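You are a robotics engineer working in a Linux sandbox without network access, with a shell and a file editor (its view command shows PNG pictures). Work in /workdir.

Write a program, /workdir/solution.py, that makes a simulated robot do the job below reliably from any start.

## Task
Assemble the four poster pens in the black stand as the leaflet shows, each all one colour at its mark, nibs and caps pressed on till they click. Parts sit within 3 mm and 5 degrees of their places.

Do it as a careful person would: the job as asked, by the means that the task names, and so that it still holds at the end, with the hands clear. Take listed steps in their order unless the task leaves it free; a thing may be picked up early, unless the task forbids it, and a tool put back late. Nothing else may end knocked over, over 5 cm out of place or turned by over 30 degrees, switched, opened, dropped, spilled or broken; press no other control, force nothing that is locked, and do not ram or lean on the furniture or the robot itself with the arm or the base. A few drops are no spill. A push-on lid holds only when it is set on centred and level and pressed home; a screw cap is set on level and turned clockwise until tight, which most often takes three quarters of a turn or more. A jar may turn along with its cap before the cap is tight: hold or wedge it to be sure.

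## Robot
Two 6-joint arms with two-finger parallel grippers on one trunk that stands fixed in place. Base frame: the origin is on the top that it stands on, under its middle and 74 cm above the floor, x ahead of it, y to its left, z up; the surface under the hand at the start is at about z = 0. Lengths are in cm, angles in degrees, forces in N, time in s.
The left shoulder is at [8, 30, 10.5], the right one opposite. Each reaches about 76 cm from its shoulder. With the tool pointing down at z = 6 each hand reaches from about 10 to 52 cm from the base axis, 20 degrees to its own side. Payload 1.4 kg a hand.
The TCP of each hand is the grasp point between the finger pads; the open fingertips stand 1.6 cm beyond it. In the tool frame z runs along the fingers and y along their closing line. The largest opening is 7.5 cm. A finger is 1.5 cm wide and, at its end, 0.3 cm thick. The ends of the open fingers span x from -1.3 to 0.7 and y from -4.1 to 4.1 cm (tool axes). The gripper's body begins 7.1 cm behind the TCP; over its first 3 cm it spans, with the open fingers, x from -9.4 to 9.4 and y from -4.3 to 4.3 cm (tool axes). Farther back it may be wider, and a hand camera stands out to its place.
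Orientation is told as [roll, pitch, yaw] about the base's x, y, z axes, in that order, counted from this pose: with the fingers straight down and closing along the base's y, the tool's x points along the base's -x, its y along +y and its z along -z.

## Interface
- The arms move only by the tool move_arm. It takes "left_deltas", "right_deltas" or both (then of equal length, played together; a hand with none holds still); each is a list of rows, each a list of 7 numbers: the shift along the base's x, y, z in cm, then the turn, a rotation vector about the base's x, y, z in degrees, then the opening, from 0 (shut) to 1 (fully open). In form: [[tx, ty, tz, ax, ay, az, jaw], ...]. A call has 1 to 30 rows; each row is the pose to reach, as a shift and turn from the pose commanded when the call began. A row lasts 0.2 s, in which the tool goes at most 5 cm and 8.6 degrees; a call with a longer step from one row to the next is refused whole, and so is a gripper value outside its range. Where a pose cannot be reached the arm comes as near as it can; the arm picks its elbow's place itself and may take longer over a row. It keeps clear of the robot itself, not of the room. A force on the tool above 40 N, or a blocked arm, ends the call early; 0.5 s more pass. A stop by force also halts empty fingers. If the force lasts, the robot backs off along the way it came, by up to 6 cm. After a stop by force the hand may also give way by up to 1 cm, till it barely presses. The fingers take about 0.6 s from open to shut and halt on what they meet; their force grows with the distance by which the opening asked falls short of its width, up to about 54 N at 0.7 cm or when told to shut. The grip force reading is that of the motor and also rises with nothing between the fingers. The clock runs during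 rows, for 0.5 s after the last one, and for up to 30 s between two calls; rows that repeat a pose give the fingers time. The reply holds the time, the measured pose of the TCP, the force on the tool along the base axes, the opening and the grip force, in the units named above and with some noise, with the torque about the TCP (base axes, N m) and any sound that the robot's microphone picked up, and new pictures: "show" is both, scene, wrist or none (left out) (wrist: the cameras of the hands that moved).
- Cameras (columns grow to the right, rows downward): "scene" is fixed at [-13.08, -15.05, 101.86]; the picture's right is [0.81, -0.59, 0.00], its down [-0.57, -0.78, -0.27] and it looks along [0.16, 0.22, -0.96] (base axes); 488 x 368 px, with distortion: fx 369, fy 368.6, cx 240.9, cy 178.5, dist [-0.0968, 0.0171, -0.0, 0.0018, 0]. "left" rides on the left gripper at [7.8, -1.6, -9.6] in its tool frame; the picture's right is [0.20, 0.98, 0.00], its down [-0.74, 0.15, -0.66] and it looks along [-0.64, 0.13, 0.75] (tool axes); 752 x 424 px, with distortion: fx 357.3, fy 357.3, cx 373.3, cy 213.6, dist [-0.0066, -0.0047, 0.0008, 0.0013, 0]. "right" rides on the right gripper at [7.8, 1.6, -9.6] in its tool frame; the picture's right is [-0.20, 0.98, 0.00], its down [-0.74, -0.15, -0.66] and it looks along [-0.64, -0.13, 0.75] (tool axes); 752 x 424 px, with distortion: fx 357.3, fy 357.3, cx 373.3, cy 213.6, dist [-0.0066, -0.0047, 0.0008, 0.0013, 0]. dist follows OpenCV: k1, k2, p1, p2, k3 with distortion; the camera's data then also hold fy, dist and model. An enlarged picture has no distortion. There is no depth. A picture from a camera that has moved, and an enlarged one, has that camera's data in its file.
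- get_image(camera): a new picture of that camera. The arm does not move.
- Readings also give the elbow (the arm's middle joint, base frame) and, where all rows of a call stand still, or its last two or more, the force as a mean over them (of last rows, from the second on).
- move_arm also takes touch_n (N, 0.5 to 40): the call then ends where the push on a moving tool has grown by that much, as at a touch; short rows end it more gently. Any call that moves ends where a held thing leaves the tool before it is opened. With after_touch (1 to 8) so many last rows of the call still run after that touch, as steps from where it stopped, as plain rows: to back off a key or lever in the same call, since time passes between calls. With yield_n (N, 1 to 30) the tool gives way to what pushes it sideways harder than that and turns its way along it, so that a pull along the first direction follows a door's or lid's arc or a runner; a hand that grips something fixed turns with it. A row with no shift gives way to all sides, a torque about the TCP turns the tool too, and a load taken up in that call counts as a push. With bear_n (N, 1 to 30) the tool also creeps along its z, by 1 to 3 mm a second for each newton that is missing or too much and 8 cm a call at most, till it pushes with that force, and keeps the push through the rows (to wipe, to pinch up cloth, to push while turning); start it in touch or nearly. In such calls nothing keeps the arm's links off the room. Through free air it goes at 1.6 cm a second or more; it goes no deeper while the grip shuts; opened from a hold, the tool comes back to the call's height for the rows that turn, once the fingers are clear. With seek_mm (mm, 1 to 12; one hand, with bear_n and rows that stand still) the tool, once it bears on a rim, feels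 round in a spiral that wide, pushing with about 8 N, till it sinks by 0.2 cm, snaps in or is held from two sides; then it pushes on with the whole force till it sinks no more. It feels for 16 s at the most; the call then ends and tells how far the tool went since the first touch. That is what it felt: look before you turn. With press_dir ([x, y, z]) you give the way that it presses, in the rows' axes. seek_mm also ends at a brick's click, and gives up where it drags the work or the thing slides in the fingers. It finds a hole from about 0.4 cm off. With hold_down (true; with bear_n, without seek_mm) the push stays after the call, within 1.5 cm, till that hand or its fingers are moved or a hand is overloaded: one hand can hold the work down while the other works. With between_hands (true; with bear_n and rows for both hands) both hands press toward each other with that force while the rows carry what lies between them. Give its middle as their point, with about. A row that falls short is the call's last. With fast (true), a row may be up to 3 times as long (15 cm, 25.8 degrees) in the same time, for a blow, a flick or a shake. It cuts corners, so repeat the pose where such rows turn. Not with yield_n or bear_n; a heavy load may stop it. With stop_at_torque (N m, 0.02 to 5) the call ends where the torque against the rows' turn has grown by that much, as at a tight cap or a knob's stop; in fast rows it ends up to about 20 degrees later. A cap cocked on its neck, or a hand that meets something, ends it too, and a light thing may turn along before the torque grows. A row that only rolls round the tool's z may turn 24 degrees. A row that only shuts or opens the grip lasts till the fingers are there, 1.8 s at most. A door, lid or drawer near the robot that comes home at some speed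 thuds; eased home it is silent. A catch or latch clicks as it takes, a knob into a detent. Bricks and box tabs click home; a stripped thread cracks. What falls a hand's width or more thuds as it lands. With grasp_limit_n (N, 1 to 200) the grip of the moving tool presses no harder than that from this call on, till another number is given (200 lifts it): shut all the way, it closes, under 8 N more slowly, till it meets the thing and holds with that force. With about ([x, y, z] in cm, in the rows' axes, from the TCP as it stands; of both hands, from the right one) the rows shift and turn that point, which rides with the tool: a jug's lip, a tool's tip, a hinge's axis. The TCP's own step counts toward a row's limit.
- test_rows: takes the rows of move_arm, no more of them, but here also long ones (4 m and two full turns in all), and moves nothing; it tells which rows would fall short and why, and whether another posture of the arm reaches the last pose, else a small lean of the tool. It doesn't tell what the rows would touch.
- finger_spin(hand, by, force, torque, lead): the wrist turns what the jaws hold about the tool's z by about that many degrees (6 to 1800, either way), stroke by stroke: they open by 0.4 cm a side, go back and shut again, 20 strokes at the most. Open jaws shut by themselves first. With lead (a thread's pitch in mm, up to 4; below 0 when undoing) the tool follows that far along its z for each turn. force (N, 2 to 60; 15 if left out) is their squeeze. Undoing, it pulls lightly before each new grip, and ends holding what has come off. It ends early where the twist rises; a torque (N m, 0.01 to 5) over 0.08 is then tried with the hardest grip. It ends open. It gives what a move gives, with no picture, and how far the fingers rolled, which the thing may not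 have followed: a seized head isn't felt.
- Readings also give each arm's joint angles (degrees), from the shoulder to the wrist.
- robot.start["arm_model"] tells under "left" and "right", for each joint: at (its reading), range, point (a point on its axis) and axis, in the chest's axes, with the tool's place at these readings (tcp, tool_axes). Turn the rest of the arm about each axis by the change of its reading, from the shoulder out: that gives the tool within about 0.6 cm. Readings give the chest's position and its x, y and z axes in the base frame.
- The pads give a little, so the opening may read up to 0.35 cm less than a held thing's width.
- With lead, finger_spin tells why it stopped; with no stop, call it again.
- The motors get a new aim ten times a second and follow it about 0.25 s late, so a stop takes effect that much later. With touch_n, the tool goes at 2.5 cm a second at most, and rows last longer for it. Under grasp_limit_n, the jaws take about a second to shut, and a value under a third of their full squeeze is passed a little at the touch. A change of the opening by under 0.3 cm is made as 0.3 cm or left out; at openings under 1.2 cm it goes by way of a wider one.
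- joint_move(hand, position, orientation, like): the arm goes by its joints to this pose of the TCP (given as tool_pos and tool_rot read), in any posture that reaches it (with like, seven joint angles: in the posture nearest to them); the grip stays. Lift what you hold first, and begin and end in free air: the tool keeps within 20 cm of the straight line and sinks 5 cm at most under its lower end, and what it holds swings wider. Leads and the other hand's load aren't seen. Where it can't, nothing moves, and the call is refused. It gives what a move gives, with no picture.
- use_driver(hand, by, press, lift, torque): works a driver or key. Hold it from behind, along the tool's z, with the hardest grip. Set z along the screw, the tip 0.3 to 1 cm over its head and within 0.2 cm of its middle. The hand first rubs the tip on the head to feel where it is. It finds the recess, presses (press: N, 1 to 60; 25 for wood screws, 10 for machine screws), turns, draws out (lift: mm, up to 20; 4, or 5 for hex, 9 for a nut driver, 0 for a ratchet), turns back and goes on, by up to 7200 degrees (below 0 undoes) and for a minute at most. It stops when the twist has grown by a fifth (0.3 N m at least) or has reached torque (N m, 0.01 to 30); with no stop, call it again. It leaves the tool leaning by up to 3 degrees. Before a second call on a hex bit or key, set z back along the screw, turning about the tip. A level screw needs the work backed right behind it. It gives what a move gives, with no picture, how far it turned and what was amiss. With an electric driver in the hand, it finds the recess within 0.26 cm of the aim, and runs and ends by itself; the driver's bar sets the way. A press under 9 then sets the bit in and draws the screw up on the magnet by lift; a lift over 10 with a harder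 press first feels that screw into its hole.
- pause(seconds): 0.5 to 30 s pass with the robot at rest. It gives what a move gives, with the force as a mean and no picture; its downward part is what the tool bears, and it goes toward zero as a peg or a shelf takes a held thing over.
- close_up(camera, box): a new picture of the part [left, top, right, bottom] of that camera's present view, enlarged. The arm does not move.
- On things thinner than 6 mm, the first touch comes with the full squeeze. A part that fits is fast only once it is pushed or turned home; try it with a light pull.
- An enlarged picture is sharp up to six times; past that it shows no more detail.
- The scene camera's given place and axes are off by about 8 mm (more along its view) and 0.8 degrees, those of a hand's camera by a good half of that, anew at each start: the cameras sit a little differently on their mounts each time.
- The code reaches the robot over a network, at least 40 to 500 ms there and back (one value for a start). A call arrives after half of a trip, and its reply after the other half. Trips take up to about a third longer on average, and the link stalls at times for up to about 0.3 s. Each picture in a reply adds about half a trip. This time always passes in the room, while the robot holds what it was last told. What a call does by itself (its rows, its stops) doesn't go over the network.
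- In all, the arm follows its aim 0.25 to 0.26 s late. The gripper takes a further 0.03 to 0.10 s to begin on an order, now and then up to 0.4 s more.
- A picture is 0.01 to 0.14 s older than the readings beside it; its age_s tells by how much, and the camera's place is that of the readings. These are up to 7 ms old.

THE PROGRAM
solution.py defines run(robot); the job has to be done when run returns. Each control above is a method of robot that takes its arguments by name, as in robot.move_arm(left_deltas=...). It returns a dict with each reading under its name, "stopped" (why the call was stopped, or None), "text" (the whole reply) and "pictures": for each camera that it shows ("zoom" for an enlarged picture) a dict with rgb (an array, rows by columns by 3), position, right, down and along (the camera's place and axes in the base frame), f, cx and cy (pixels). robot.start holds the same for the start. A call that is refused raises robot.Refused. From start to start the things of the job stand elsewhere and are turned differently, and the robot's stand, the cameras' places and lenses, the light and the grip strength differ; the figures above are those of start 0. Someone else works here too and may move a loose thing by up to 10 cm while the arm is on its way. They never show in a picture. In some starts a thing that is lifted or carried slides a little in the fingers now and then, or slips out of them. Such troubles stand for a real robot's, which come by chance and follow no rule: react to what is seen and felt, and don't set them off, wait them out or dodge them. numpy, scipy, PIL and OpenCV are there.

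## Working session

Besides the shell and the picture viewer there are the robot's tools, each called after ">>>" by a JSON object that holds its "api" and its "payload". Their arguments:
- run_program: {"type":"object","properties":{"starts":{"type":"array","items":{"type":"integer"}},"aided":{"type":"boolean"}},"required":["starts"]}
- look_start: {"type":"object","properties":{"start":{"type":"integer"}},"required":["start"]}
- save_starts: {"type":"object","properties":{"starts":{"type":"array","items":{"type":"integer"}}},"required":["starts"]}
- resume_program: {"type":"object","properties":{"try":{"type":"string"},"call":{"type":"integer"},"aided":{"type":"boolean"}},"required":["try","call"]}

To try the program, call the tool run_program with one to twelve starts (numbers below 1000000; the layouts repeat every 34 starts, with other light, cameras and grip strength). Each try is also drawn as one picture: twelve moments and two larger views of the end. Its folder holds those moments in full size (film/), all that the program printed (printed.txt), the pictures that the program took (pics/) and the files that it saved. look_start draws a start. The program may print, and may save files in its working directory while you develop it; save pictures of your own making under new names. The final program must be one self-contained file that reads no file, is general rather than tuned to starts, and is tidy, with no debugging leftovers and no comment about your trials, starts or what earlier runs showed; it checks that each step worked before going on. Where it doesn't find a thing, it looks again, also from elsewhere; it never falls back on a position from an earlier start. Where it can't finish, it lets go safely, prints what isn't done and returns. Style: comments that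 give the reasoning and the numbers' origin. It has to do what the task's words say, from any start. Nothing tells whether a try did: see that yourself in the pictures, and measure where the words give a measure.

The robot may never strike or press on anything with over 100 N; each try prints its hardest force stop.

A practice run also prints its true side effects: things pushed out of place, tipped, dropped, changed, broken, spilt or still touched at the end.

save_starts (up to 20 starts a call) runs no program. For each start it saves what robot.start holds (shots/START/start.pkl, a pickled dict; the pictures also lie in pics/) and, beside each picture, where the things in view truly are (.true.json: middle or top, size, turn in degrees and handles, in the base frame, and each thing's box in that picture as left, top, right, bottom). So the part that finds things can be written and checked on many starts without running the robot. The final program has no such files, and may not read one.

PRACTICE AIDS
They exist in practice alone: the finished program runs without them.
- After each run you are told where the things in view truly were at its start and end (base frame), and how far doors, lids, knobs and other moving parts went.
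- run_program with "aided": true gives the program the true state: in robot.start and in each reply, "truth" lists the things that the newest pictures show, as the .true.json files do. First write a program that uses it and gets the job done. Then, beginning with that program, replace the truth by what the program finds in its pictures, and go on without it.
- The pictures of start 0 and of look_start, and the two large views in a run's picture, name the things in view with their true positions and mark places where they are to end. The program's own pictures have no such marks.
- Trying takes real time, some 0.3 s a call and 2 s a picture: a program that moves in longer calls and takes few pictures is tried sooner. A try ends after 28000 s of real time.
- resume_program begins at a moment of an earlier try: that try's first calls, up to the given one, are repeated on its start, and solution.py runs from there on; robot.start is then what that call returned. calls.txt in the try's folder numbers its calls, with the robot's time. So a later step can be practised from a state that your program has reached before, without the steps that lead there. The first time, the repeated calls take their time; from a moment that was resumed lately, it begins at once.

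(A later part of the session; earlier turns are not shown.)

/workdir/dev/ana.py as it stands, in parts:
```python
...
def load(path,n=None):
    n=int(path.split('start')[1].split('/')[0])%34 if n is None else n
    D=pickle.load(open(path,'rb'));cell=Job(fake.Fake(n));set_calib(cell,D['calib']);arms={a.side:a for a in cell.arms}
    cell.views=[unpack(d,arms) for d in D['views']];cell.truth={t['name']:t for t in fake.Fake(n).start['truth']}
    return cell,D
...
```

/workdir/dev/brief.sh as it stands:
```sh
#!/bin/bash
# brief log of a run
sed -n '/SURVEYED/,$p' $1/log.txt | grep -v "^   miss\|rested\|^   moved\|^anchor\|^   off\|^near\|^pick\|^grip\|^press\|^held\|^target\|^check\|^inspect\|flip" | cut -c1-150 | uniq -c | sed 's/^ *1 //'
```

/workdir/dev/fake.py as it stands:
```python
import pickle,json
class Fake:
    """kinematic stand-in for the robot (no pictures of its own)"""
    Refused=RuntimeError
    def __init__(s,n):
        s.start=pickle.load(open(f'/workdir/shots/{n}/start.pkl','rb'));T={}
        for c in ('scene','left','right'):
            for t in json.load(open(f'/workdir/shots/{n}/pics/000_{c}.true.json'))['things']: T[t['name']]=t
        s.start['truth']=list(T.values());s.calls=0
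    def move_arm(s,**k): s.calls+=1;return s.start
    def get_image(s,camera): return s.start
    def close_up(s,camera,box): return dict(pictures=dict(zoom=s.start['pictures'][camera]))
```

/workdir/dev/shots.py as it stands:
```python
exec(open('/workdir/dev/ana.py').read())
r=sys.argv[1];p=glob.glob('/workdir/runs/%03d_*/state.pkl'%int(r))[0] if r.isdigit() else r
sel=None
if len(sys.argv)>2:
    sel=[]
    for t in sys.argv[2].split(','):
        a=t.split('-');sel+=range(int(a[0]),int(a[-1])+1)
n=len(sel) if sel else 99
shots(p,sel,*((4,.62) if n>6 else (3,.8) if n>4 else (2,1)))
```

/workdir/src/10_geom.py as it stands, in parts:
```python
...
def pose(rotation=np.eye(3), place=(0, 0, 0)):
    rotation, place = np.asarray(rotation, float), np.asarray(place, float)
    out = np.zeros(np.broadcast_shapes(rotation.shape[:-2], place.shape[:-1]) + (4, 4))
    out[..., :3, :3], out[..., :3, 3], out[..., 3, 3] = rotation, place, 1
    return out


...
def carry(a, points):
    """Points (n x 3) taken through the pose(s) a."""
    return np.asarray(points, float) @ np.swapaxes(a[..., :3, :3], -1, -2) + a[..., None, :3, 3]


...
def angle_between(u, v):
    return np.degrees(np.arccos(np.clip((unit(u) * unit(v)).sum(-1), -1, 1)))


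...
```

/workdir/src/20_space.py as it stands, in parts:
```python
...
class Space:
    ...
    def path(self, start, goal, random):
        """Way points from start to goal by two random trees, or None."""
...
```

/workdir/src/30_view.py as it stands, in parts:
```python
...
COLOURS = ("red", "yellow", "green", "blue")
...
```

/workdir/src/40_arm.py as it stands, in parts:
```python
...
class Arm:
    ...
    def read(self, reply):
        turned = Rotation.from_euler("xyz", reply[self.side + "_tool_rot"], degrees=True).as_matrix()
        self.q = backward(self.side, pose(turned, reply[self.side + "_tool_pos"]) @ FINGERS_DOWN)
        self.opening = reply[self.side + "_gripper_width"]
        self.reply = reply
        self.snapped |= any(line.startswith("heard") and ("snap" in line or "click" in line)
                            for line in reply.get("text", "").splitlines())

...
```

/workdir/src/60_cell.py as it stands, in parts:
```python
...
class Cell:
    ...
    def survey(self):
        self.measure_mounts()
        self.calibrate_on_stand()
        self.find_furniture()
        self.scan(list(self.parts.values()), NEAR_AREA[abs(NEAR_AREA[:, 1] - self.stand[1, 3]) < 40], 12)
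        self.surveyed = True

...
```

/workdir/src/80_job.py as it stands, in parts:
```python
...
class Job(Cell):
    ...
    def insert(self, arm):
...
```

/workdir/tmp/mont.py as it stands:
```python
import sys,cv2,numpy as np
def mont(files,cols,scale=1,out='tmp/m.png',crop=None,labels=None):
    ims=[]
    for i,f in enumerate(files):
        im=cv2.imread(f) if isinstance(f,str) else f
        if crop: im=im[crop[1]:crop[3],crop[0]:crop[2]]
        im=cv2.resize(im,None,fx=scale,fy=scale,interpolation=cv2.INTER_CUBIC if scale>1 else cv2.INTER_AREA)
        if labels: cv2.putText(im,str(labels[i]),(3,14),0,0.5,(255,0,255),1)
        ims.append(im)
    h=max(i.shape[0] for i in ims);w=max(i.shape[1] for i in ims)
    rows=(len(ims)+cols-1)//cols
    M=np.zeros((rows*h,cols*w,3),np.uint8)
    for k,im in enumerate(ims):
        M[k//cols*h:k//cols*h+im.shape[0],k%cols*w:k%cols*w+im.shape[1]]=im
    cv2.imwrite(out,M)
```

```bash
cd /workdir && ls runs | tail -8; dev/brief.sh runs/021_start7 | head -120; cat dev/ana.py
```

```text
019_start17
019_start4
020_start17
020_start7
021_start25
021_start4
021_start7
022_start4
SURVEYED 49 ['yellow barrel']
plan red barrel left lean 13 open 3.10 cost 0.33 0.33 [1.02 0.   8.4 ]
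      9 blocked
TROUBLE the red barrel does not go in
      2 blocked
in [-0.02 -0.11  0.16] [-0.4, 0.0, -0.3]
plan green barrel left lean 13 open 3.10 cost 0.26 0.30 [1.02 0.   8.4 ]
in [-0.   -0.07  0.22] [-0.6, 0.4, 1.3]
plan blue barrel left lean 13 open 3.10 cost 0.25 0.30 [ 1.02 -0.    8.4 ]
in [ 0.03 -0.04  0.09] [0.1, -0.4, -0.1]
seen #29 yellow barrel m0.60 f0.63 n198 [19.79 43.32 -0.32] tilt 0.3
seen #30 yellow barrel m0.44 f0.59 n94 [20.37 44.05  9.82] tilt 178.6
seen #31 yellow barrel m0.33 f0.45 n186 [20.63 43.48 -0.19] tilt 0.7
seen #32 yellow barrel m0.68 f0.82 n150 [20.21 43.89  0.71] tilt 0.7
plan yellow barrel left lean 13 open 3.10 cost 0.24 0.30 [1.02 0.   8.4 ]
doubt #33 yellow barrel m0.61 f0.77 n204 [20.49 43.97  0.69] tilt 0.2
in [ 0.03 -0.06  0.11] [0.9, 0.2, 0.3]
STAGE DONE barrel 718.9 649.6
plan red core left lean 19 open 2.46 cost 0.65 1.32 [ 1.47 -0.    7.15]
doubt #37 red core m0.07 f1.00 n24 [15.75 38.38  0.75] tilt 0.2
TROUBLE the red core is not where it was
plan yellow core left lean 7 open 2.46 cost 2.06 5.42 [0.87 0.   7.21]
doubt #38 yellow core m0.00 f1.00 n13 [16.75 28.79  0.81] tilt 0.2
TROUBLE the yellow core is not where it was
plan blue core left lean 7 open 2.46 cost 1.78 4.77 [0.87 0.   7.21]
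doubt #39 blue core m0.00 f0.00 n0 [16.15 33.34  0.6 ] tilt 0.3
TROUBLE the blue core is not where it was
plan green core None None
TROUBLE there is no grip for the green core
seen #40 red core m0.95 f0.97 n77 [15.53 38.31  0.6 ] tilt 0.4
plan red core left lean 13 open 2.46 cost 0.41 1.49 [1.11 0.   7.23]
in [0.02 0.   3.82] [-0.4, 0.5, -0.5]
seen #45 yellow core m0.97 f1.00 n78 [16.66 28.47  0.69] tilt 0.3
plan yellow core left lean 13 open 2.46 cost 2.93 4.06 [1.11 0.   7.23]
TROUBLE the yellow core needs another grip
plan green core None None
TROUBLE there is no grip for the green core
seen #47 blue core m0.94 f0.96 n79 [16.16 33.37  0.64] tilt 0.3
plan blue core left lean 13 open 2.46 cost 3.21 4.23 [1.11 0.   7.23]
doubt #48 blue core m0.00 f0.00 n0 [16.15 33.39  0.6 ] tilt 0.3
TROUBLE the blue core is not where it was
plan yellow core left lean 13 open 2.46 cost 3.58 4.72 [1.11 0.   7.23]
doubt #49 yellow core m0.00 f0.00 n0 [16.8  28.54  0.6 ] tilt 0.1
TROUBLE the yellow core is not where it was
plan green core None None
TROUBLE there is no grip for the green core
seen #50 blue core m0.94 f0.96 n78 [16.26 33.41  0.69] tilt 0.1
plan blue core left lean -17 open 2.46 cost 2.52 5.37 [-2.21  0.    6.98]
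in [-0.04 -0.02  3.79] [-0.8, 0.2, 1.3]
seen #55 yellow core m0.96 f0.97 n78 [16.69 28.4   0.68] tilt 0.3
plan yellow core left lean 13 open 2.46 cost 4.69 5.84 [1.11 0.   7.23]
doubt #56 yellow core m0.00 f0.00 n0 [16.65 28.43  0.6 ] tilt 0.3
TROUBLE the yellow core is not where it was
plan green core None None
TROUBLE there is no grip for the green core
seen #57 yellow core m0.96 f0.97 n79 [16.7  28.44  0.66] tilt 0.3
plan yellow core left lean 13 open 2.46 cost 2.92 4.07 [1.11 0.   7.23]
TROUBLE the yellow core needs another grip
plan green core None None
TROUBLE there is no grip for the green core
STAGE DONE core 979.6 649.6
plan red nib left lean 25 open 2.66 cost 2.74 2.76 [1.   0.   2.76]
in [ 0.01 -0.05  0.31] [0.6, 0.0, -0.1]
  TEXT heard: snap
plan blue nib left lean 13 open 2.66 cost 1.95 2.07 [0.6  0.   2.85]
in [ 0.09 -0.06  0.31] [-0.6, 0.2, 0.0]
  TEXT heard: snap
STAGE DONE nib 1124.3 649.6
plan red cap right lean -53 open 3.25 cost 4.28 6.11 [-2.24  0.    2.16]
doubt #67 red cap m0.00 f0.01 n119 [21.36  4.88  1.53] tilt 75.0
TROUBLE the red cap is not where it was
plan blue cap right lean -41 open 3.25 cost 2.30 4.90 [-1.58 -0.    2.78]
TROUBLE the place for the blue cap is not where it was
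stand moved [ 0.01 -0.07  0.    0.    0.    0.07]
TROUBLE the place for the blue cap is not where it was
put down blue cap [ 22.  -34.    0.3] [ 0. -0.  1.] 1.09
stand moved [-0.07  0.02  0.    0.    0.    0.06]
plan blue cap right lean 31 open 3.25 cost 0.74 2.20 [1.29 0.   2.93]
doubt #71 blue cap m0.60 f0.62 n118 [ 21.95 -34.08   0.04] tilt 1.0
TROUBLE the blue cap needs another grip
seen #72 red cap m0.92 f0.96 n118 [24.33  4.17  1.17] tilt 90.1
plan red cap None None
TROUBLE there is no grip for the red cap
plan red cap None None
TROUBLE there is no grip for the red cap
plan blue cap None None
TROUBLE there is no grip for the blue cap
plan red cap None None
TROUBLE there is no grip for the red cap
plan blue cap None None
TROUBLE there is no grip for the blue cap
plan red cap None None
TROUBLE there is no grip for the red cap
plan blue cap None None
TROUBLE there is no grip for the blue cap
STAGE DONE cap 1142.6 1304.8
import glob,sys,time,json
exec(''.join(open(f).read() for f in sorted(glob.glob('/workdir/src/*.py')))+open('/workdir/dev/common.py').read())
sys.path[:0]=['/workdir/tmp','/workdir/dev']
from mont import mont
import fake
def unpack(d,arms):
    a=arms[d['side']];a.q=d['q'];a.opening=d['opening'];a.white=d['white']
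    return View(dict(rgb=cv2.imdecode(d['rgb'],1),f=d['f'][0],fy=d['f'][1],cx=d['centre'][0],cy=d['centre'][1],dist=d['dist']),a)
def draw(v,pts,im=None,col=(255,0,255)):
    im=v.rgb[...,::-1].copy() if im is None else im
    if len(pts):
      for u in v.project(pts): cv2.circle(im,tuple((u*16).round().astype(int)),14,col,-1,cv2.LINE_AA,4)
    return im
def load9(n):
    D=pickle.load(open(f'/workdir/runs/009_start{n}/cal.pkl','rb'));arms={h:Arm(fake.Fake(n),h) for h in SIDES}
    for F in D['fingers']:
        V=[unpack(d,arms) for d in F];V[0].arm.mount=V[0].arm.finger_mount=find_mount(V)[0]
    sight=[];views=[]
    for P,cmd,dq in D['views']:
        V=[unpack(d,arms) for d in P];views+=V;f=find_stand(V[-1]) or find_stand(V[0])
        if f is None: continue
        f=fit_outline(V,stand_outline(),f.pose,[2]*3+[6]*3,0.15);sight.append((V[0],inverse(V[0].camera)@f.pose,f.covariance))
    return D,arms,views,sight
def load(path,n=None):
    n=int(path.split('start')[1].split('/')[0])%34 if n is None else n
    D=pickle.load(open(path,'rb'));cell=Job(fake.Fake(n));set_calib(cell,D['calib']);arms={a.side:a for a in cell.arms}
    cell.views=[unpack(d,arms) for d in D['views']];cell.truth={t['name']:t for t in fake.Fake(n).start['truth']}
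    return cell,D
def bgr(v): return v.rgb[...,::-1].copy()
def fit_params(setg,g,items,its=4,reach=2.5,prior=None,show=True):
    """items: [view, outline factory, pose, prior pose, spread]; per-view poses are free within spread"""
    g=np.array(g,float);n=len(g);g0=g.copy()
    for it in range(its):
        H=np.diag(1/np.array(prior if prior is not None else [1.]*n)**2);b=H@(g0-g);rs=[];fo=[]
        for s in items:
            v,mk,at,pr,sp=s;setg(g);f=fit_outline([v],mk(),at,sp,0.12 if it<2 else .03,pr);at=s[2]=f.pose;fo.append(f.found)
            P,T,O,suits=mk()(v,at)
            if not len(P): continue
            px=v.project(carry(at,P));nn=unit(v.project(carry(at,P+.01*T))-px)[:,::-1]*[1,-1];nn*=np.sign(((v.project(carry(at,P+.01*O))-px)*nn).sum(1))[:,None]
            r=reach*(3 if it<2 else 1);m,w=find_edges(v,px,nn,r,suits);J=[]
            try:
                for k in range(n):
                    setg(g+1e-6*np.eye(n)[k]);J.append(((v.project(carry(at,mk()(v,at)[0]))-px)*nn).sum(1)/1e-6)
            except ValueError: continue
            for k in range(6): J.append(((v.project(carry(at@twist(1e-4*np.eye(6)[k]),P))-px)*nn).sum(1)/1e-4)
            J=np.array(J).T;w=w/(1+(m/(.3*r))**2)**2/2.25;A=(J.T*w)@J;c=(J.T*w)@m;S=np.diag(1/np.array(sp,float)**2);A[n:,n:]+=S;c[n:]-=S@untwist(inverse(pr)@at)
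            K=A[:n,n:]@np.linalg.inv(A[n:,n:]);H=H+A[:n,:n]-K@A[n:,:n];b=b+c[:n]-K@c[n:];rs.append(np.median(abs(m)))
        g=g+np.linalg.solve(H,b)
    setg(g)
    if show: print(len(rs),np.round(g,3).tolist(),'+-',np.round(np.sqrt(np.diag(np.linalg.inv(H))),3).tolist(),'res %.2f found %.2f'%(np.mean(rs),np.mean(fo)))
    return g
def show_fit(v,outline,at,size=320):
    P,T,O,suits=outline(v,at);px=v.project(carry(at,P));nn=unit(v.project(carry(at,P+.01*T))-px)[:,::-1]*[1,-1];nn*=np.sign(((v.project(carry(at,P+.01*O))-px)*nn).sum(1))[:,None]
    m,w=find_edges(v,px,nn,2.0,suits);c=(px.min(0)+px.max(0))/2;r=max(np.ptp(px,axis=0))/2+10;s=size/2/r
    im=cv2.warpAffine(bgr(v),np.c_[s*np.eye(2),size/2-s*c],(size,size),flags=cv2.INTER_CUBIC)
    for u,mm,ww in zip((px-c)*s+size/2,m,w): cv2.circle(im,tuple((u*16).round().astype(int)),20,(255,255,0) if abs(mm)<1.2 and ww>.15 else (255,0,255) if ww<=.15 else (0,0,0),-1,cv2.LINE_AA,4)
    return im

def shots(path,sel=None,cols=4,scale=.64):
    cell,D=load(path);arms={a.side:a for a in cell.arms};parts={p.name:p for p in cell.parts.values()};out=[]
    for k,(d,local,fits) in enumerate(D['shots']):
        if sel is not None and k not in sel: continue
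        arms[d['side']].local=local;v=unpack(d,arms);im=bgr(v)
        for what,name,rel in fits:
            at=v.camera@rel;draw(v,carry(at,parts[name].outline()(v,at)[0]),im,(255,0,255) if what!='target' else (255,255,0))
        cv2.putText(im,'%d %s'%(k,fits[-1][0]),(8,28),0,.9,(0,0,255),2);out.append(cv2.resize(im,(752,424)))
    mont(out,cols,scale,out='/workdir/tmp/a.png')
```

```bash
cd /workdir && dev/brief.sh runs/021_start4 | head -120; ls runs/021_start4 runs/021_start25; tail -5 runs/021_start4/calls.txt; free -m; nproc
```

```text
SURVEYED 44 []
plan red barrel left lean 13 open 3.10 cost 0.34 0.34 [ 1.02 -0.    8.4 ]
in [ 0.02 -0.03  0.05] [0.0, -0.7, 1.0]
plan yellow barrel left lean 13 open 3.10 cost 0.24 0.29 [ 1.02 -0.    8.4 ]
in [0.03 0.05 0.07] [-0.1, -0.2, 0.2]
plan green barrel left lean 13 open 3.10 cost 0.35 0.40 [ 1.02 -0.    8.4 ]
in [-0.03 -0.06  0.1 ] [0.1, -0.8, -0.8]
plan blue barrel left lean 13 open 3.10 cost 0.26 0.27 [ 1.02 -0.    8.4 ]
in [0.09 0.   0.17] [-0.9, 0.2, 0.9]
STAGE DONE barrel 470.1 270.5
plan red core left lean 19 open 2.46 cost 0.70 0.92 [ 1.47 -0.    7.15]
doubt #26 red core m0.36 f1.00 n34 [15.9  38.15  0.68] tilt 0.5
TROUBLE the red core is not where it was
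plan yellow core left lean -11 open 2.46 cost 3.61 7.02 [-1.62 -0.    7.12]
doubt #27 yellow core m0.03 f1.00 n23 [15.94 28.23  0.69] tilt 0.3
TROUBLE the yellow core is not where it was
plan green core left lean 25 open 2.46 cost 0.97 0.98 [ 1.2  -0.    5.74]
in [ 0.04 -0.06  5.41] [0.0, 0.5, 0.7]
plan blue core left lean 7 open 2.46 cost 1.49 4.16 [ 0.87 -0.    7.21]
doubt #32 blue core m0.00 f0.00 n0 [15.88 33.41  0.6 ] tilt 0.4
TROUBLE the blue core is not where it was
seen #33 red core m0.94 f0.97 n79 [15.64 38.06  0.66] tilt 0.4
plan red core left lean 13 open 2.46 cost 0.49 1.34 [ 1.11 -0.    7.23]
in [-0.    0.08  3.92] [1.6, -1.8, 0.7]
seen #38 yellow core m0.94 f0.95 n63 [15.74 28.19  0.61] tilt 0.1
plan yellow core left lean -17 open 2.46 cost 3.98 5.33 [-1.86 -0.    7.08]
doubt #39 yellow core m0.62 f1.00 n43 [16.01 28.22  0.64] tilt 0.2
TROUBLE the yellow core needs another grip
seen #40 blue core m0.93 f0.96 n78 [15.56 33.19  0.74] tilt 0.4
plan blue core left lean 7 open 2.46 cost 3.63 6.21 [ 0.87 -0.    7.21]
doubt #41 blue core m0.00 f0.00 n0 [15.49 33.17  0.6 ] tilt 0.4
TROUBLE the blue core is not where it was
plan yellow core left lean -17 open 2.46 cost 6.32 7.73 [-1.64 -0.    7.15]
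doubt #42 yellow core m0.63 f1.00 n43 [16.01 28.22  0.64] tilt 0.2
TROUBLE the yellow core needs another grip
seen #43 blue core m0.71 f0.84 n51 [15.7  33.17  0.66] tilt 0.1
plan blue core left lean -17 open 2.46 cost 3.53 6.50 [-2.21  0.    6.98]
in [ 0.1  -0.02  3.84] [0.2, -0.4, 0.8]
plan yellow core left lean -17 open 2.46 cost 3.57 4.98 [-1.86  0.    7.08]
in [-0.03 -0.07  3.9 ] [0.6, -0.1, -1.2]
STAGE DONE core 788.5 270.5
plan red nib right lean 19 open 2.66 cost 1.45 2.37 [ 0.74 -0.    2.84]
doubt #54 red nib m0.55 f0.64 n132 [21.58  4.74 10.28] tilt 0.5
      9 blocked
TROUBLE the red nib does not go in
      2 blocked
in [ 0.06 -0.03  0.26] [-0.1, 1.0, 0.9]
  TEXT heard: snap
plan yellow nib left lean 13 open 2.66 cost 1.72 2.03 [ 0.6  -0.    2.85]
in [-0.05 -0.02  0.16] [0.9, -0.9, -0.4]
  TEXT heard: snap
plan green nib left lean 13 open 2.66 cost 1.48 1.49 [ 0.6  -0.    2.85]
in [ 0.03 -0.02  0.4 ] [0.0, -1.6, -0.5]
  TEXT heard: snap
plan blue nib left lean -77 open 2.21 cost 8.94 11.76 [-2.47  0.    1.74]
      2 TROUBLE the left arm found no free way
put down blue nib [10.    3.98  1.36] [ 0.    0.99 -0.16] 5.85
plan blue nib left lean -59 open 2.66 cost 4.10 4.76 [-1.88  0.    2.24]
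  TEXT left hand out of reach, approached as far as the arm can: row 1 (row 1: the arm would meet the robot's body; short by 0.5 cm and 0.0 degrees)
STOP ["left hand out of reach, approached as far as the arm can: row 1 (row 1: the arm would meet the robot's body; short by 0.5 cm and 0.0 degrees)"]
TROUBLE the left arm was stopped
plan blue nib left lean -59 open 2.66 cost 6.22 6.88 [-1.8   0.    2.33]
resync [ 0.01  0.    0.38 -0.22 -0.11 -0.1 ]
  TEXT left hand out of reach, approached as far as the arm can: row 1 (row 1: the arm would meet the robot's body; short by 0.5 cm and 0.0 degrees)
STOP ["left hand out of reach, approached as far as the arm can: row 1 (row 1: the arm would meet the robot's body; short by 0.5 cm and 0.0 degrees)"]
TROUBLE the left arm was stopped
plan blue nib left lean -59 open 2.66 cost 7.72 8.39 [-1.8   0.    2.33]
resync [ 0.09 -0.08  0.37 -0.34 -0.15  0.01]
  TEXT left hand out of reach, approached as far as the arm can: row 1 (row 1: the arm would meet the robot's body; short by 0.4 cm and 0.0 degrees)
STOP ["left hand out of reach, approached as far as the arm can: row 1 (row 1: the arm would meet the robot's body; short by 0.4 cm and 0.0 degrees)"]
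TROUBLE the left arm was stopped
plan blue nib left lean -59 open 2.66 cost 9.22 9.91 [-1.8   0.    2.33]
resync [-0.06  0.24  0.26 -0.25  0.06  0.  ]
  TEXT left hand out of reach, approached as far as the arm can: row 1 (row 1: the arm would meet the robot's body; short by 0.5 cm and 0.0 degrees)
STOP ["left hand out of reach, approached as far as the arm can: row 1 (row 1: the arm would meet the robot's body; short by 0.5 cm and 0.0 degrees)"]
TROUBLE the left arm was stopped
STAGE DONE nib 1250.2 1008.0
plan red cap left lean 19 open 3.25 cost 0.68 0.84 [ 0.84 -0.    3.11]
resync [ 0.16 -0.3   0.25 -0.22  0.18  0.14]
in [-0.03 -0.01  0.41] [1.2, 0.4, 0.4]
  TEXT heard: snap
plan yellow cap left lean 25 open 3.25 cost 1.36 1.51 [ 1.12 -0.    3.01]
in [-0.   -0.05  0.25] [0.1, 0.6, 0.8]
  TEXT heard: snap
plan green cap right lean 79 open 3.25 cost 2.56 7.31 [2.15 0.   1.47]
TROUBLE the green cap needs another grip
plan green cap right lean 49 open 3.25 cost 1.75 4.47 [1.51 0.   2.84]
TROUBLE the green cap needs another grip
plan green cap left lean -65 open 3.25 cost 6.42 8.26 [-2.49  0.    2.03]
in [-0.02 -0.04  0.29] [-1.2, 0.4, 0.8]
plan green cap left lean 19 open 3.25 cost 0.37 0.37 [0.84 0.   3.11]
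  TEXT heard: snap
STAGE DONE cap 1559.8 1449.4
runs/021_start25:
barrel.pkl
calls.txt
core.pkl
film
film.png
pics
printed.txt
solution.py
survey.pkl

runs/021_start4:
barrel.pkl
calls.txt
cap.pkl
core.pkl
film
film.png
log.txt
nib.pkl
pics
printed.txt
solution.py
state.pkl
survey.pkl
824 1559.8 s move_arm
825 1560.4 s get_image
826 1561.3 s close_up
827 1568.1 s move_arm
828 1569.7 s move_arm
               total        used        free      shared  buff/cache   available
Mem:            3987         360        3463          13         397        3626
Swap:              0           0           0
2
```

```bash
cd /workdir && python3 dev/shots.py runs/021_start7/state.pkl 67-72 && ls runs/021_start7/film | head -20; cat runs/021_start25/printed.txt; tail -3 runs/021_start25/calls.txt; ls runs/021_start25/pics | wc -l
```

```text
00_0s.png
01_39s.png
02_91s.png
03_138s.png
04_208s.png
05_302s.png
06_460s.png
07_641s.png
08_839s.png
09_991s.png
10_1158s.png
11_1334s.png
525 850.3 s move_arm
526 850.5 s get_image
527 851.5 s close_up
340
```

View /workdir/tmp/a.png

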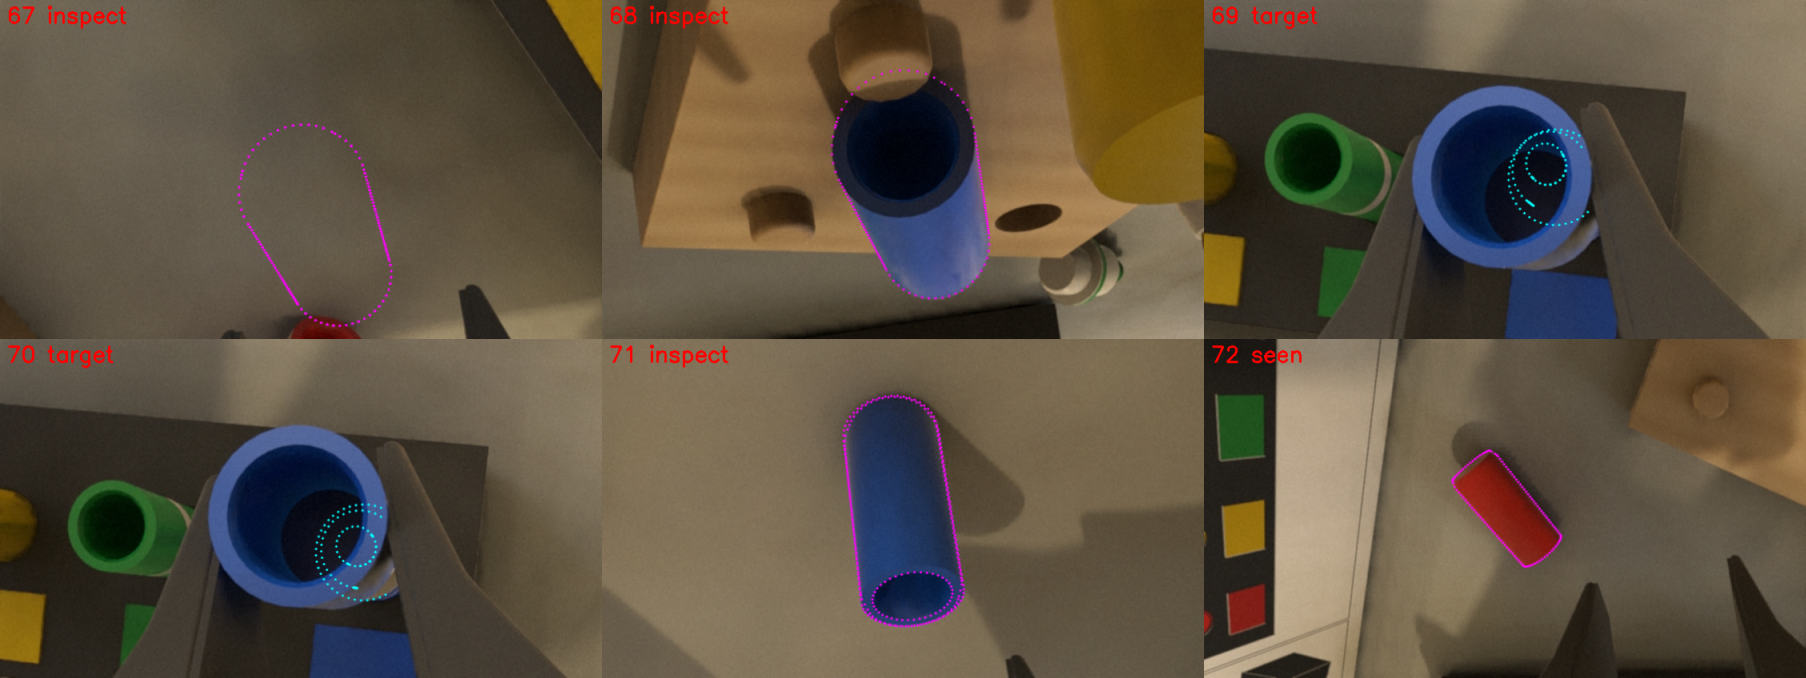

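View /workdir/runs/021_start7/film.png

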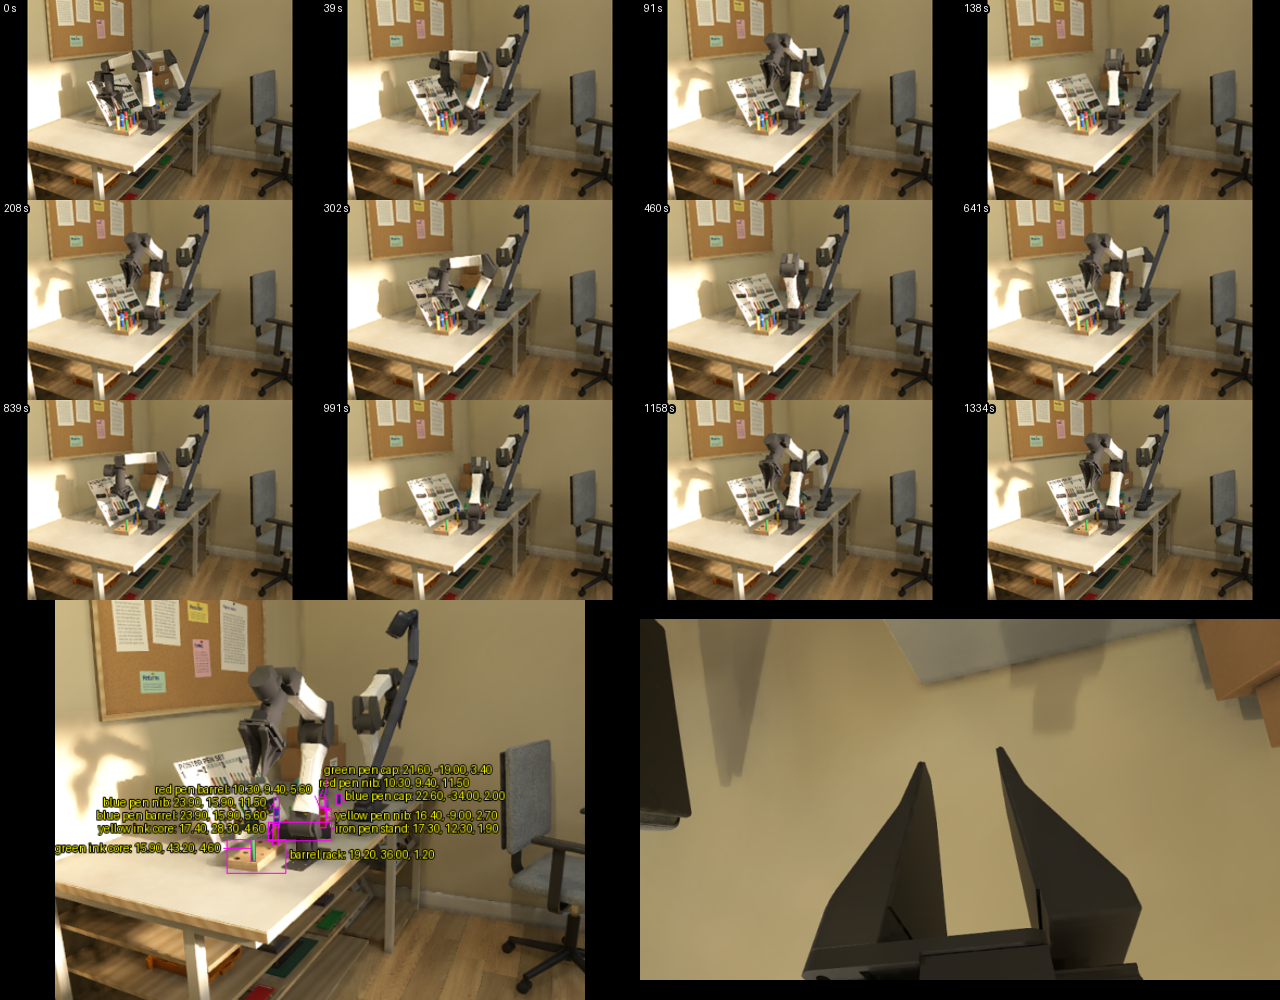

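```bash
cd /workdir && cat tmp/p2.py; cat dev/fake.py; python3 - <<'E'
import pickle,numpy as np
s=pickle.load(open('shots/7/start.pkl','rb'))
import glob,json
for f in glob.glob('shots/7/pics/*.true.json'):
    for t in json.load(open(f)) if isinstance(json.load(open(f)),list) else json.load(open(f)).get('things'):
        if 'cap' in t['name']: print(f[-20:],t)
E
grep -n "red cap" runs/021_start7/log.txt | head; cat runs/021_start7/printed.txt
```

```text
exec(open('/workdir/dev/ana.py').read())
cell,D=load('runs/020_start17/state.pkl');cell.surveyed=True
part=cell.parts[CORE,3];goal,rise=cell.way_in(part);print(goal[:3,3],rise)
for arm in cell.arms:
  for held in [shift([1.11,0,7.23])@turn(1,180-13),shift([1.11,0,7.23])@turn(1,180+13)]:
    tools = goal @ turn(2, np.arange(0, 360, 10)) @ inverse(held)
    q = arm.joints_for(raised(tools[:, None], np.array([0, rise / 2, rise])))
    room = joint_room(q).min(1)
    pen = [other for other in cell.parts.values() if other.colour == part.colour and other.fitted]
    space = cell.space(arm, 2.2, [part] + pen, other_at=parked(cell.other(arm).side))
    clear = space.clearance(np.nan_to_num(q.reshape(-1, 6))).reshape(-1, 3).min(1)
    print(arm.side,held[:3,2]);
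    for k in np.flatnonzero(room>0): print('  ',k*10,room[k].round(1),clear[k].round(2),q[k,2].round())
import pickle,json
class Fake:
    """kinematic stand-in for the robot (no pictures of its own)"""
    Refused=RuntimeError
    def __init__(s,n):
        s.start=pickle.load(open(f'/workdir/shots/{n}/start.pkl','rb'));T={}
        for c in ('scene','left','right'):
            for t in json.load(open(f'/workdir/shots/{n}/pics/000_{c}.true.json'))['things']: T[t['name']]=t
        s.start['truth']=list(T.values());s.calls=0
    def move_arm(s,**k): s.calls+=1;return s.start
    def get_image(s,camera): return s.start
    def close_up(s,camera,box): return dict(pictures=dict(zoom=s.start['pictures'][camera]))
/000_scene.true.json {'name': 'yellow pen cap', 'centre': [21.6, -14.0, 3.4], 'size': [2.0, 2.0, 4.0], 'yaw': -90.0, 'tilt': 0, 'foot_top_z': [1.4, 5.4], 'box': [243, 185, 248, 196]}
/000_scene.true.json {'name': 'green pen cap', 'centre': [21.6, -19.0, 3.4], 'size': [2.0, 2.0, 4.0], 'yaw': -90.0, 'tilt': 0, 'foot_top_z': [1.4, 5.4], 'box': [248, 183, 252, 193]}
/000_scene.true.json {'name': 'blue pen cap', 'centre': [19.9, -6.6, 2.4], 'size': [2.0, 2.0, 4.0], 'yaw': -139.0, 'tilt': 90, 'foot_top_z': [1.4, 3.4], 'box': [238, 194, 244, 201]}
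/000_right.true.json {'name': 'yellow pen cap', 'centre': [21.6, -14.0, 3.4], 'size': [2.0, 2.0, 4.0], 'yaw': -90.0, 'tilt': 0, 'foot_top_z': [1.4, 5.4]}
/000_right.true.json {'name': 'green pen cap', 'centre': [21.6, -19.0, 3.4], 'size': [2.0, 2.0, 4.0], 'yaw': -90.0, 'tilt': 0, 'foot_top_z': [1.4, 5.4]}
/000_right.true.json {'name': 'blue pen cap', 'centre': [19.9, -6.6, 2.4], 'size': [2.0, 2.0, 4.0], 'yaw': -139.0, 'tilt': 90, 'foot_top_z': [1.4, 3.4]}
s/000_left.true.json {'name': 'yellow pen cap', 'centre': [21.6, -14.0, 3.4], 'size': [2.0, 2.0, 4.0], 'yaw': -90.0, 'tilt': 0, 'foot_top_z': [1.4, 5.4]}
s/000_left.true.json {'name': 'green pen cap', 'centre': [21.6, -19.0, 3.4], 'size': [2.0, 2.0, 4.0], 'yaw': -90.0, 'tilt': 0, 'foot_top_z': [1.4, 5.4]}
s/000_left.true.json {'name': 'blue pen cap', 'centre': [19.9, -6.6, 2.4], 'size': [2.0, 2.0, 4.0], 'yaw': -139.0, 'tilt': 90, 'foot_top_z': [1.4, 3.4]}
30:seen #4 red cap m0.88 f0.91 n118 [20.98  4.97  0.98] tilt 76.5
358:plan red cap right lean -53 open 3.25 cost 4.28 6.11 [-2.24  0.    2.16]
360:doubt #67 red cap m0.00 f0.01 n119 [21.36  4.88  1.53] tilt 75.0
362:inspect #67 red cap m0.00 f0.01 n119 [21.36  4.88  1.53] tilt 75.0
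363:TROUBLE the red cap is not where it was
398:seen #72 red cap m0.92 f0.96 n118 [24.33  4.17  1.17] tilt 90.1
399:plan red cap None None
400:TROUBLE there is no grip for the red cap
401:plan red cap None None
402:TROUBLE there is no grip for the red cap
undone ['yellow core', 'green core', 'yellow nib', 'green nib', 'red cap', 'yellow cap', 'green cap', 'blue cap'] troubles 25 blocked 11 cpu 211
```

```bash
cd /workdir && cat tmp/p1.py; python3 - <<'E'
import sys;sys.path.insert(0,'dev')
import fake
for n in range(34):
    T=fake.Fake(n).start['truth']
    names=[t['name'] for t in T]
    parts=[t for t in T if any(k in t['name'] for k in('pen cap','pen nib','pen barrel','ink core'))]
    lo=[t for t in parts if t['tilt']>8]
    print(n,len(parts),' | '.join('%s %s %s t%d y%d'%(t['name'][0],t['name'].split()[-1],t['centre'],t['tilt'],t['yaw']) for t in lo))
E
```

```text
exec(open('/workdir/dev/ana.py').read())
ECHO=1
cell,D=load('/workdir/runs/015_start17/survey.pkl');cell.surveyed=True
nm={'barrel':'pen barrel','core':'ink core','nib':'pen nib','cap':'pen cap'}
for p in cell.parts.values():
    t=cell.truth.get(COLOURS[p.colour]+' '+nm[p.shape.name])
    if p.name=='green core': t=dict(centre=[16.4,43,4.55],tilt=0,foot_top_z=[.6,0])
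    if t['tilt']==0:
        c=np.array(t['centre'])+([.7,.55,0] if t['centre'][1]>10 else [.9,.45,0]);c[2]=t['foot_top_z'][0];p.pose=shift(c)
pickle.dump(dict(calib=calib_of(cell)),open('/workdir/tmp/c17.pkl','wb'))
for a in cell.arms: a.q=parked(a.side)
print({s.name:len(g[0]) for s,g in GRIPS.items()})
for S,z,rise in ((BARREL,.7,4.5),(CORE,4.4,7),(NIB,9.1,2.3),(CAP,10.2,4.5)):
    for c in range(4):
        p=cell.parts[S,c];goal=cell.stand@shift([SLOT_X[c],HOLE_Y,z]);t=time.time()
        k=plan(cell,p,goal,rise)
        if k:
            T,cost=placings(cell,k.arm,p,k.held,goal,rise);print('   ',k.arm.joints_for(k.tool).round(),k.arm.joints_for(T).round(),round(time.time()-t,1),k.held[:3,3])
        p.pose=goal if S is not CORE else raised(goal,-3.3);p.fitted=True
0 14 r nib [13.6, -22.1, 0.7] t100 y-17 | r cap [29.2, 3.5, 1.0] t90 y41 | g nib [12.6, -3.4, 0.7] t99 y5
1 14 r nib [19.1, -24.0, 0.7] t100 y-43 | g nib [13.5, -2.9, 0.7] t100 y67 | g cap [31.8, -20.4, 1.0] t90 y1 | b nib [12.0, -14.9, 0.7] t99 y-140 | b cap [24.0, -9.6, 2.4] t90 y122
2 15 g nib [11.8, 4.4, 0.7] t99 y165 | g cap [24.1, -14.1, 1.0] t89 y-107 | b cap [27.1, -0.7, 1.0] t90 y3
3 15 r nib [15.3, -12.2, 0.7] t99 y-121 | g nib [11.9, 7.3, 0.7] t99 y-45 | g cap [26.4, -10.4, 1.0] t90 y-29 | b nib [12.7, -5.2, 0.7] t100 y-137
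4 14 g cap [23.6, -23.2, 1.0] t90 y-96
5 15 y cap [29.4, -6.4, 1.0] t90 y166 | g cap [18.9, -13.7, 1.0] t90 y-96 | b nib [12.9, -3.8, 0.7] t99 y135
6 15 r cap [32.5, -4.1, 1.0] t90 y-178 | y cap [23.4, -14.7, 2.4] t93 y102 | g nib [12.8, -1.4, 0.7] t99 y132 | g cap [25.8, -22.7, 1.0] t90 y-86
7 14 b cap [19.9, -6.6, 2.4] t90 y-139
8 14 r cap [20.3, 3.3, 1.0] t90 y-64 | y nib [13.1, -8.6, 0.7] t99 y139 | g nib [13.3, -2.5, 0.7] t100 y-69 | g cap [20.6, -24.6, 1.0] t90 y-123
9 15 r cap [23.6, 27.7, 2.4] t89 y143 | y nib [13.0, 22.3, 1.3] t71 y172 | y cap [23.5, 16.2, 2.4] t92 y137 | g nib [17.5, 29.3, 0.7] t100 y-4 | g cap [25.7, 5.8, 1.0] t90 y88 | b cap [20.6, 22.8, 2.4] t90 y-37
10 13 r cap [20.9, -0.4, 1.0] t90 y-4 | g cap [28.5, -20.2, 1.0] t90 y161 | b nib [12.7, -12.1, 0.7] t99 y-122
11 15 r nib [16.9, -22.0, 0.7] t99 y-37 | y cap [30.1, -11.0, 1.0] t90 y-168 | g nib [10.9, -4.5, 0.7] t99 y166 | g cap [17.7, -27.7, 1.0] t90 y-137
12 13 y nib [10.6, -7.6, 0.7] t99 y161 | g nib [14.3, 0.3, 0.7] t99 y50 | b nib [12.8, -13.1, 1.2] t73 y-171 | b cap [26.2, -10.1, 1.0] t89 y15
13 13 r cap [25.1, -4.8, 1.0] t90 y3 | g nib [12.4, -4.4, 0.7] t99 y-154
14 15 r cap [24.8, -4.1, 1.9] t123 y-6 | y nib [12.3, -11.2, 0.7] t99 y74 | g cap [24.8, -18.4, 1.9] t121 y-36
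15 13 r cap [23.0, 1.8, 1.0] t89 y52 | y nib [11.1, -7.6, 0.7] t99 y-154 | g cap [25.4, -21.4, 1.0] t90 y-10 | b cap [27.0, -13.0, 1.0] t90 y141
16 13 g cap [25.8, -18.2, 1.0] t90 y-90 | b nib [13.2, -4.0, 0.7] t100 y136
17 15 r nib [12.3, -19.6, 0.7] t100 y-138
18 14 r cap [20.9, 29.8, 1.0] t90 y85 | y nib [11.6, 18.8, 0.7] t100 y-123 | y cap [33.2, 16.5, 1.0] t90 y173 | b cap [18.4, 19.6, 2.4] t90 y-62
19 13 r cap [28.1, -3.1, 1.0] t90 y-17 | y cap [23.3, -13.3, 2.4] t90 y147 | g nib [11.4, -5.1, 0.7] t100 y-126 | b nib [10.8, -15.2, 0.7] t99 y-159 | b cap [20.5, -7.7, 2.4] t90 y83
20 15 r cap [27.4, -4.7, 1.0] t90 y25 | y cap [22.4, -15.3, 2.4] t90 y108 | g cap [17.6, -24.4, 1.0] t90 y-111
21 15 r nib [13.1, -0.2, 1.3] t69 y-146 | g nib [11.9, 15.5, 0.7] t99 y61 | g cap [33.4, 1.8, 1.0] t90 y179
22 14 r nib [13.7, -23.0, 0.7] t100 y-34 | r cap [28.1, -6.2, 1.0] t90 y129 | y cap [26.9, -17.0, 1.0] t90 y-3 | g cap [18.3, -19.1, 2.4] t89 y108 | b nib [11.3, -12.2, 0.7] t99 y-166
23 13 r cap [23.1, -3.5, 2.3] t90 y-141 | y nib [12.8, -5.9, 0.7] t99 y108 | g nib [19.0, -0.6, 0.7] t100 y-6 | b nib [11.5, -13.6, 0.7] t99 y173 | b cap [26.5, -12.0, 1.0] t89 y-27
24 15 r cap [18.0, -4.7, 2.4] t90 y2 | g nib [11.3, -3.5, 0.7] t99 y-179 | g cap [23.1, -24.3, 1.0] t90 y-104 | b nib [12.7, -11.0, 0.7] t100 y-69
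25 15 g nib [11.7, -3.5, 0.7] t99 y-43
26 13 r nib [11.3, -15.5, 0.7] t100 y133 | y cap [23.3, -12.5, 2.4] t89 y20 | g nib [13.6, -0.7, 0.7] t100 y176 | g cap [24.5, -24.6, 1.0] t89 y-3 | b cap [18.0, -5.4, 2.4] t90 y-55
27 15 r nib [15.7, -3.2, 0.7] t100 y-35 | y nib [13.4, 9.3, 0.7] t99 y-131 | y cap [20.0, 5.5, 2.4] t90 y-167 | g nib [12.7, 15.6, 0.7] t99 y-110 | b nib [11.9, 2.2, 0.7] t99 y-147
28 13 r cap [21.4, -2.5, 2.4] t90 y10 | g nib [11.9, -2.7, 0.7] t99 y167
29 14 r nib [20.5, -22.5, 0.7] t100 y1 | y nib [11.2, -7.7, 0.7] t100 y-132 | g nib [13.5, -0.5, 0.7] t99 y159
30 15 r cap [19.0, -4.2, 2.4] t90 y-37 | g nib [11.8, -5.8, 0.7] t100 y-105
31 12 r cap [23.6, 6.2, 1.0] t90 y92 | g nib [13.1, -6.2, 1.3] t68 y169 | b nib [11.2, -14.4, 0.7] t99 y160 | b cap [29.9, -1.9, 1.0] t90 y49
32 14 r cap [25.2, -2.1, 1.0] t90 y24 | y nib [11.4, -11.0, 0.7] t100 y128 | g cap [29.8, -20.3, 1.0] t90 y-176
33 15 r nib [18.7, -12.2, 1.3] t71 y-80 | r cap [22.9, 9.0, 1.0] t90 y89 | g cap [20.1, -7.7, 2.4] t90 y133 | b nib [12.0, -8.5, 0.7] t100 y-96
```

```bash
cd /workdir && cat > tmp/y1.py <<'E'
exec(open('/workdir/dev/ana.py').read())
nm={'barrel':'pen barrel','core':'ink core','nib':'pen nib','cap':'pen cap'}
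for f in sorted(glob.glob('runs/0[12]*/survey.pkl')):
    try: cell,D=load(f)
    except Exception as e: print(f,e);continue
    for p in cell.parts.values():
        if p.pose is None or p.pose[2,2]>.98: continue
        t=cell.truth.get(COLOURS[p.colour]+' '+nm[p.shape.name])
        a=p.pose[:3,2]
        print(f[5:18],p.name,carry(p.pose,[p.shape.length/2*Z])[0],'head %.0f tilt %.0f'%(np.degrees(np.arctan2(a[1],a[0])),angle_between(a,Z)),t and (t['centre'],t['yaw'],t['tilt']))
print([t for t in cell.truth.values() if 'pen ' not in t['name'] and 'core' not in t['name'] or 'stand' in t['name']])
E
python3 tmp/y1.py
```

```text
015_start17/s red nib [ 13.23 -19.26   0.73] head -60 tilt 100 ([12.3, -19.6, 0.7], -138.0, 100)
019_start17/s green core [17.17 43.26  4.8 ] head -141 tilt 179 None
019_start17/s red nib [ 12.75 -19.88   0.73] head -61 tilt 101 ([12.3, -19.6, 0.7], -138.0, 100)
019_start4/su blue nib [ 11.74 -14.38   0.74] head 40 tilt 99 None
019_start4/su green cap [ 22.93 -23.26   1.07] head 85 tilt 93 ([23.6, -23.2, 1.0], -96.0, 90)
020_start17/s red nib [ 12.87 -19.91   0.73] head -61 tilt 100 ([12.3, -19.6, 0.7], -138.0, 100)
020_start7/su red core [15.61 39.05  3.95] head -120 tilt 180 ([16.4, 38.2, 4.6], -84.0, 0)
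020_start7/su green nib [10.81  0.79  0.73] head 153 tilt 100 None
020_start7/su red cap [22.44 39.73  1.89] head -101 tilt 58 None
020_start7/su blue cap [19.09 -6.44  2.39] head 122 tilt 90 ([19.9, -6.6, 2.4], -139.0, 90)
021_start25/s red core [25.72 40.34  1.52] head -119 tilt 75 ([16.4, 38.0, 4.6], -90.0, 0)
021_start25/s green nib [11.28 -3.85  0.73] head -94 tilt 100 ([11.7, -3.5, 0.7], -43.0, 99)
021_start4/su blue nib [ 11.77 -14.36   0.75] head 40 tilt 98 None
021_start4/su green cap [ 23.21 -23.08   1.09] head 84 tilt 87 ([23.6, -23.2, 1.0], -96.0, 90)
021_start7/su green core [15.22 43.37  4.89] head -66 tilt 179 ([15.9, 43.2, 4.6], -84.0, 0)
021_start7/su green nib [10.59  0.71  0.79] head 152 tilt 96 None
021_start7/su red cap [19.05  4.92  1.42] head -178 tilt 76 None
021_start7/su blue cap [19.25 -6.47  2.45] head -57 tilt 88 ([19.9, -6.6, 2.4], -139.0, 90)
[{'name': 'iron pen stand', 'centre': [17.3, 12.3, 1.9], 'size': [20.0, 7.2, 3.8], 'yaw': 25.0, 'tilt': 0, 'foot_top_z': [0.0, 3.8]}, {'name': 'barrel rack', 'centre': [19.2, 36.0, 1.2], 'size': [19.0, 9.5, 2.4], 'yaw': -84.0, 'tilt': 0, 'foot_top_z': [0.0, 2.4]}]
```

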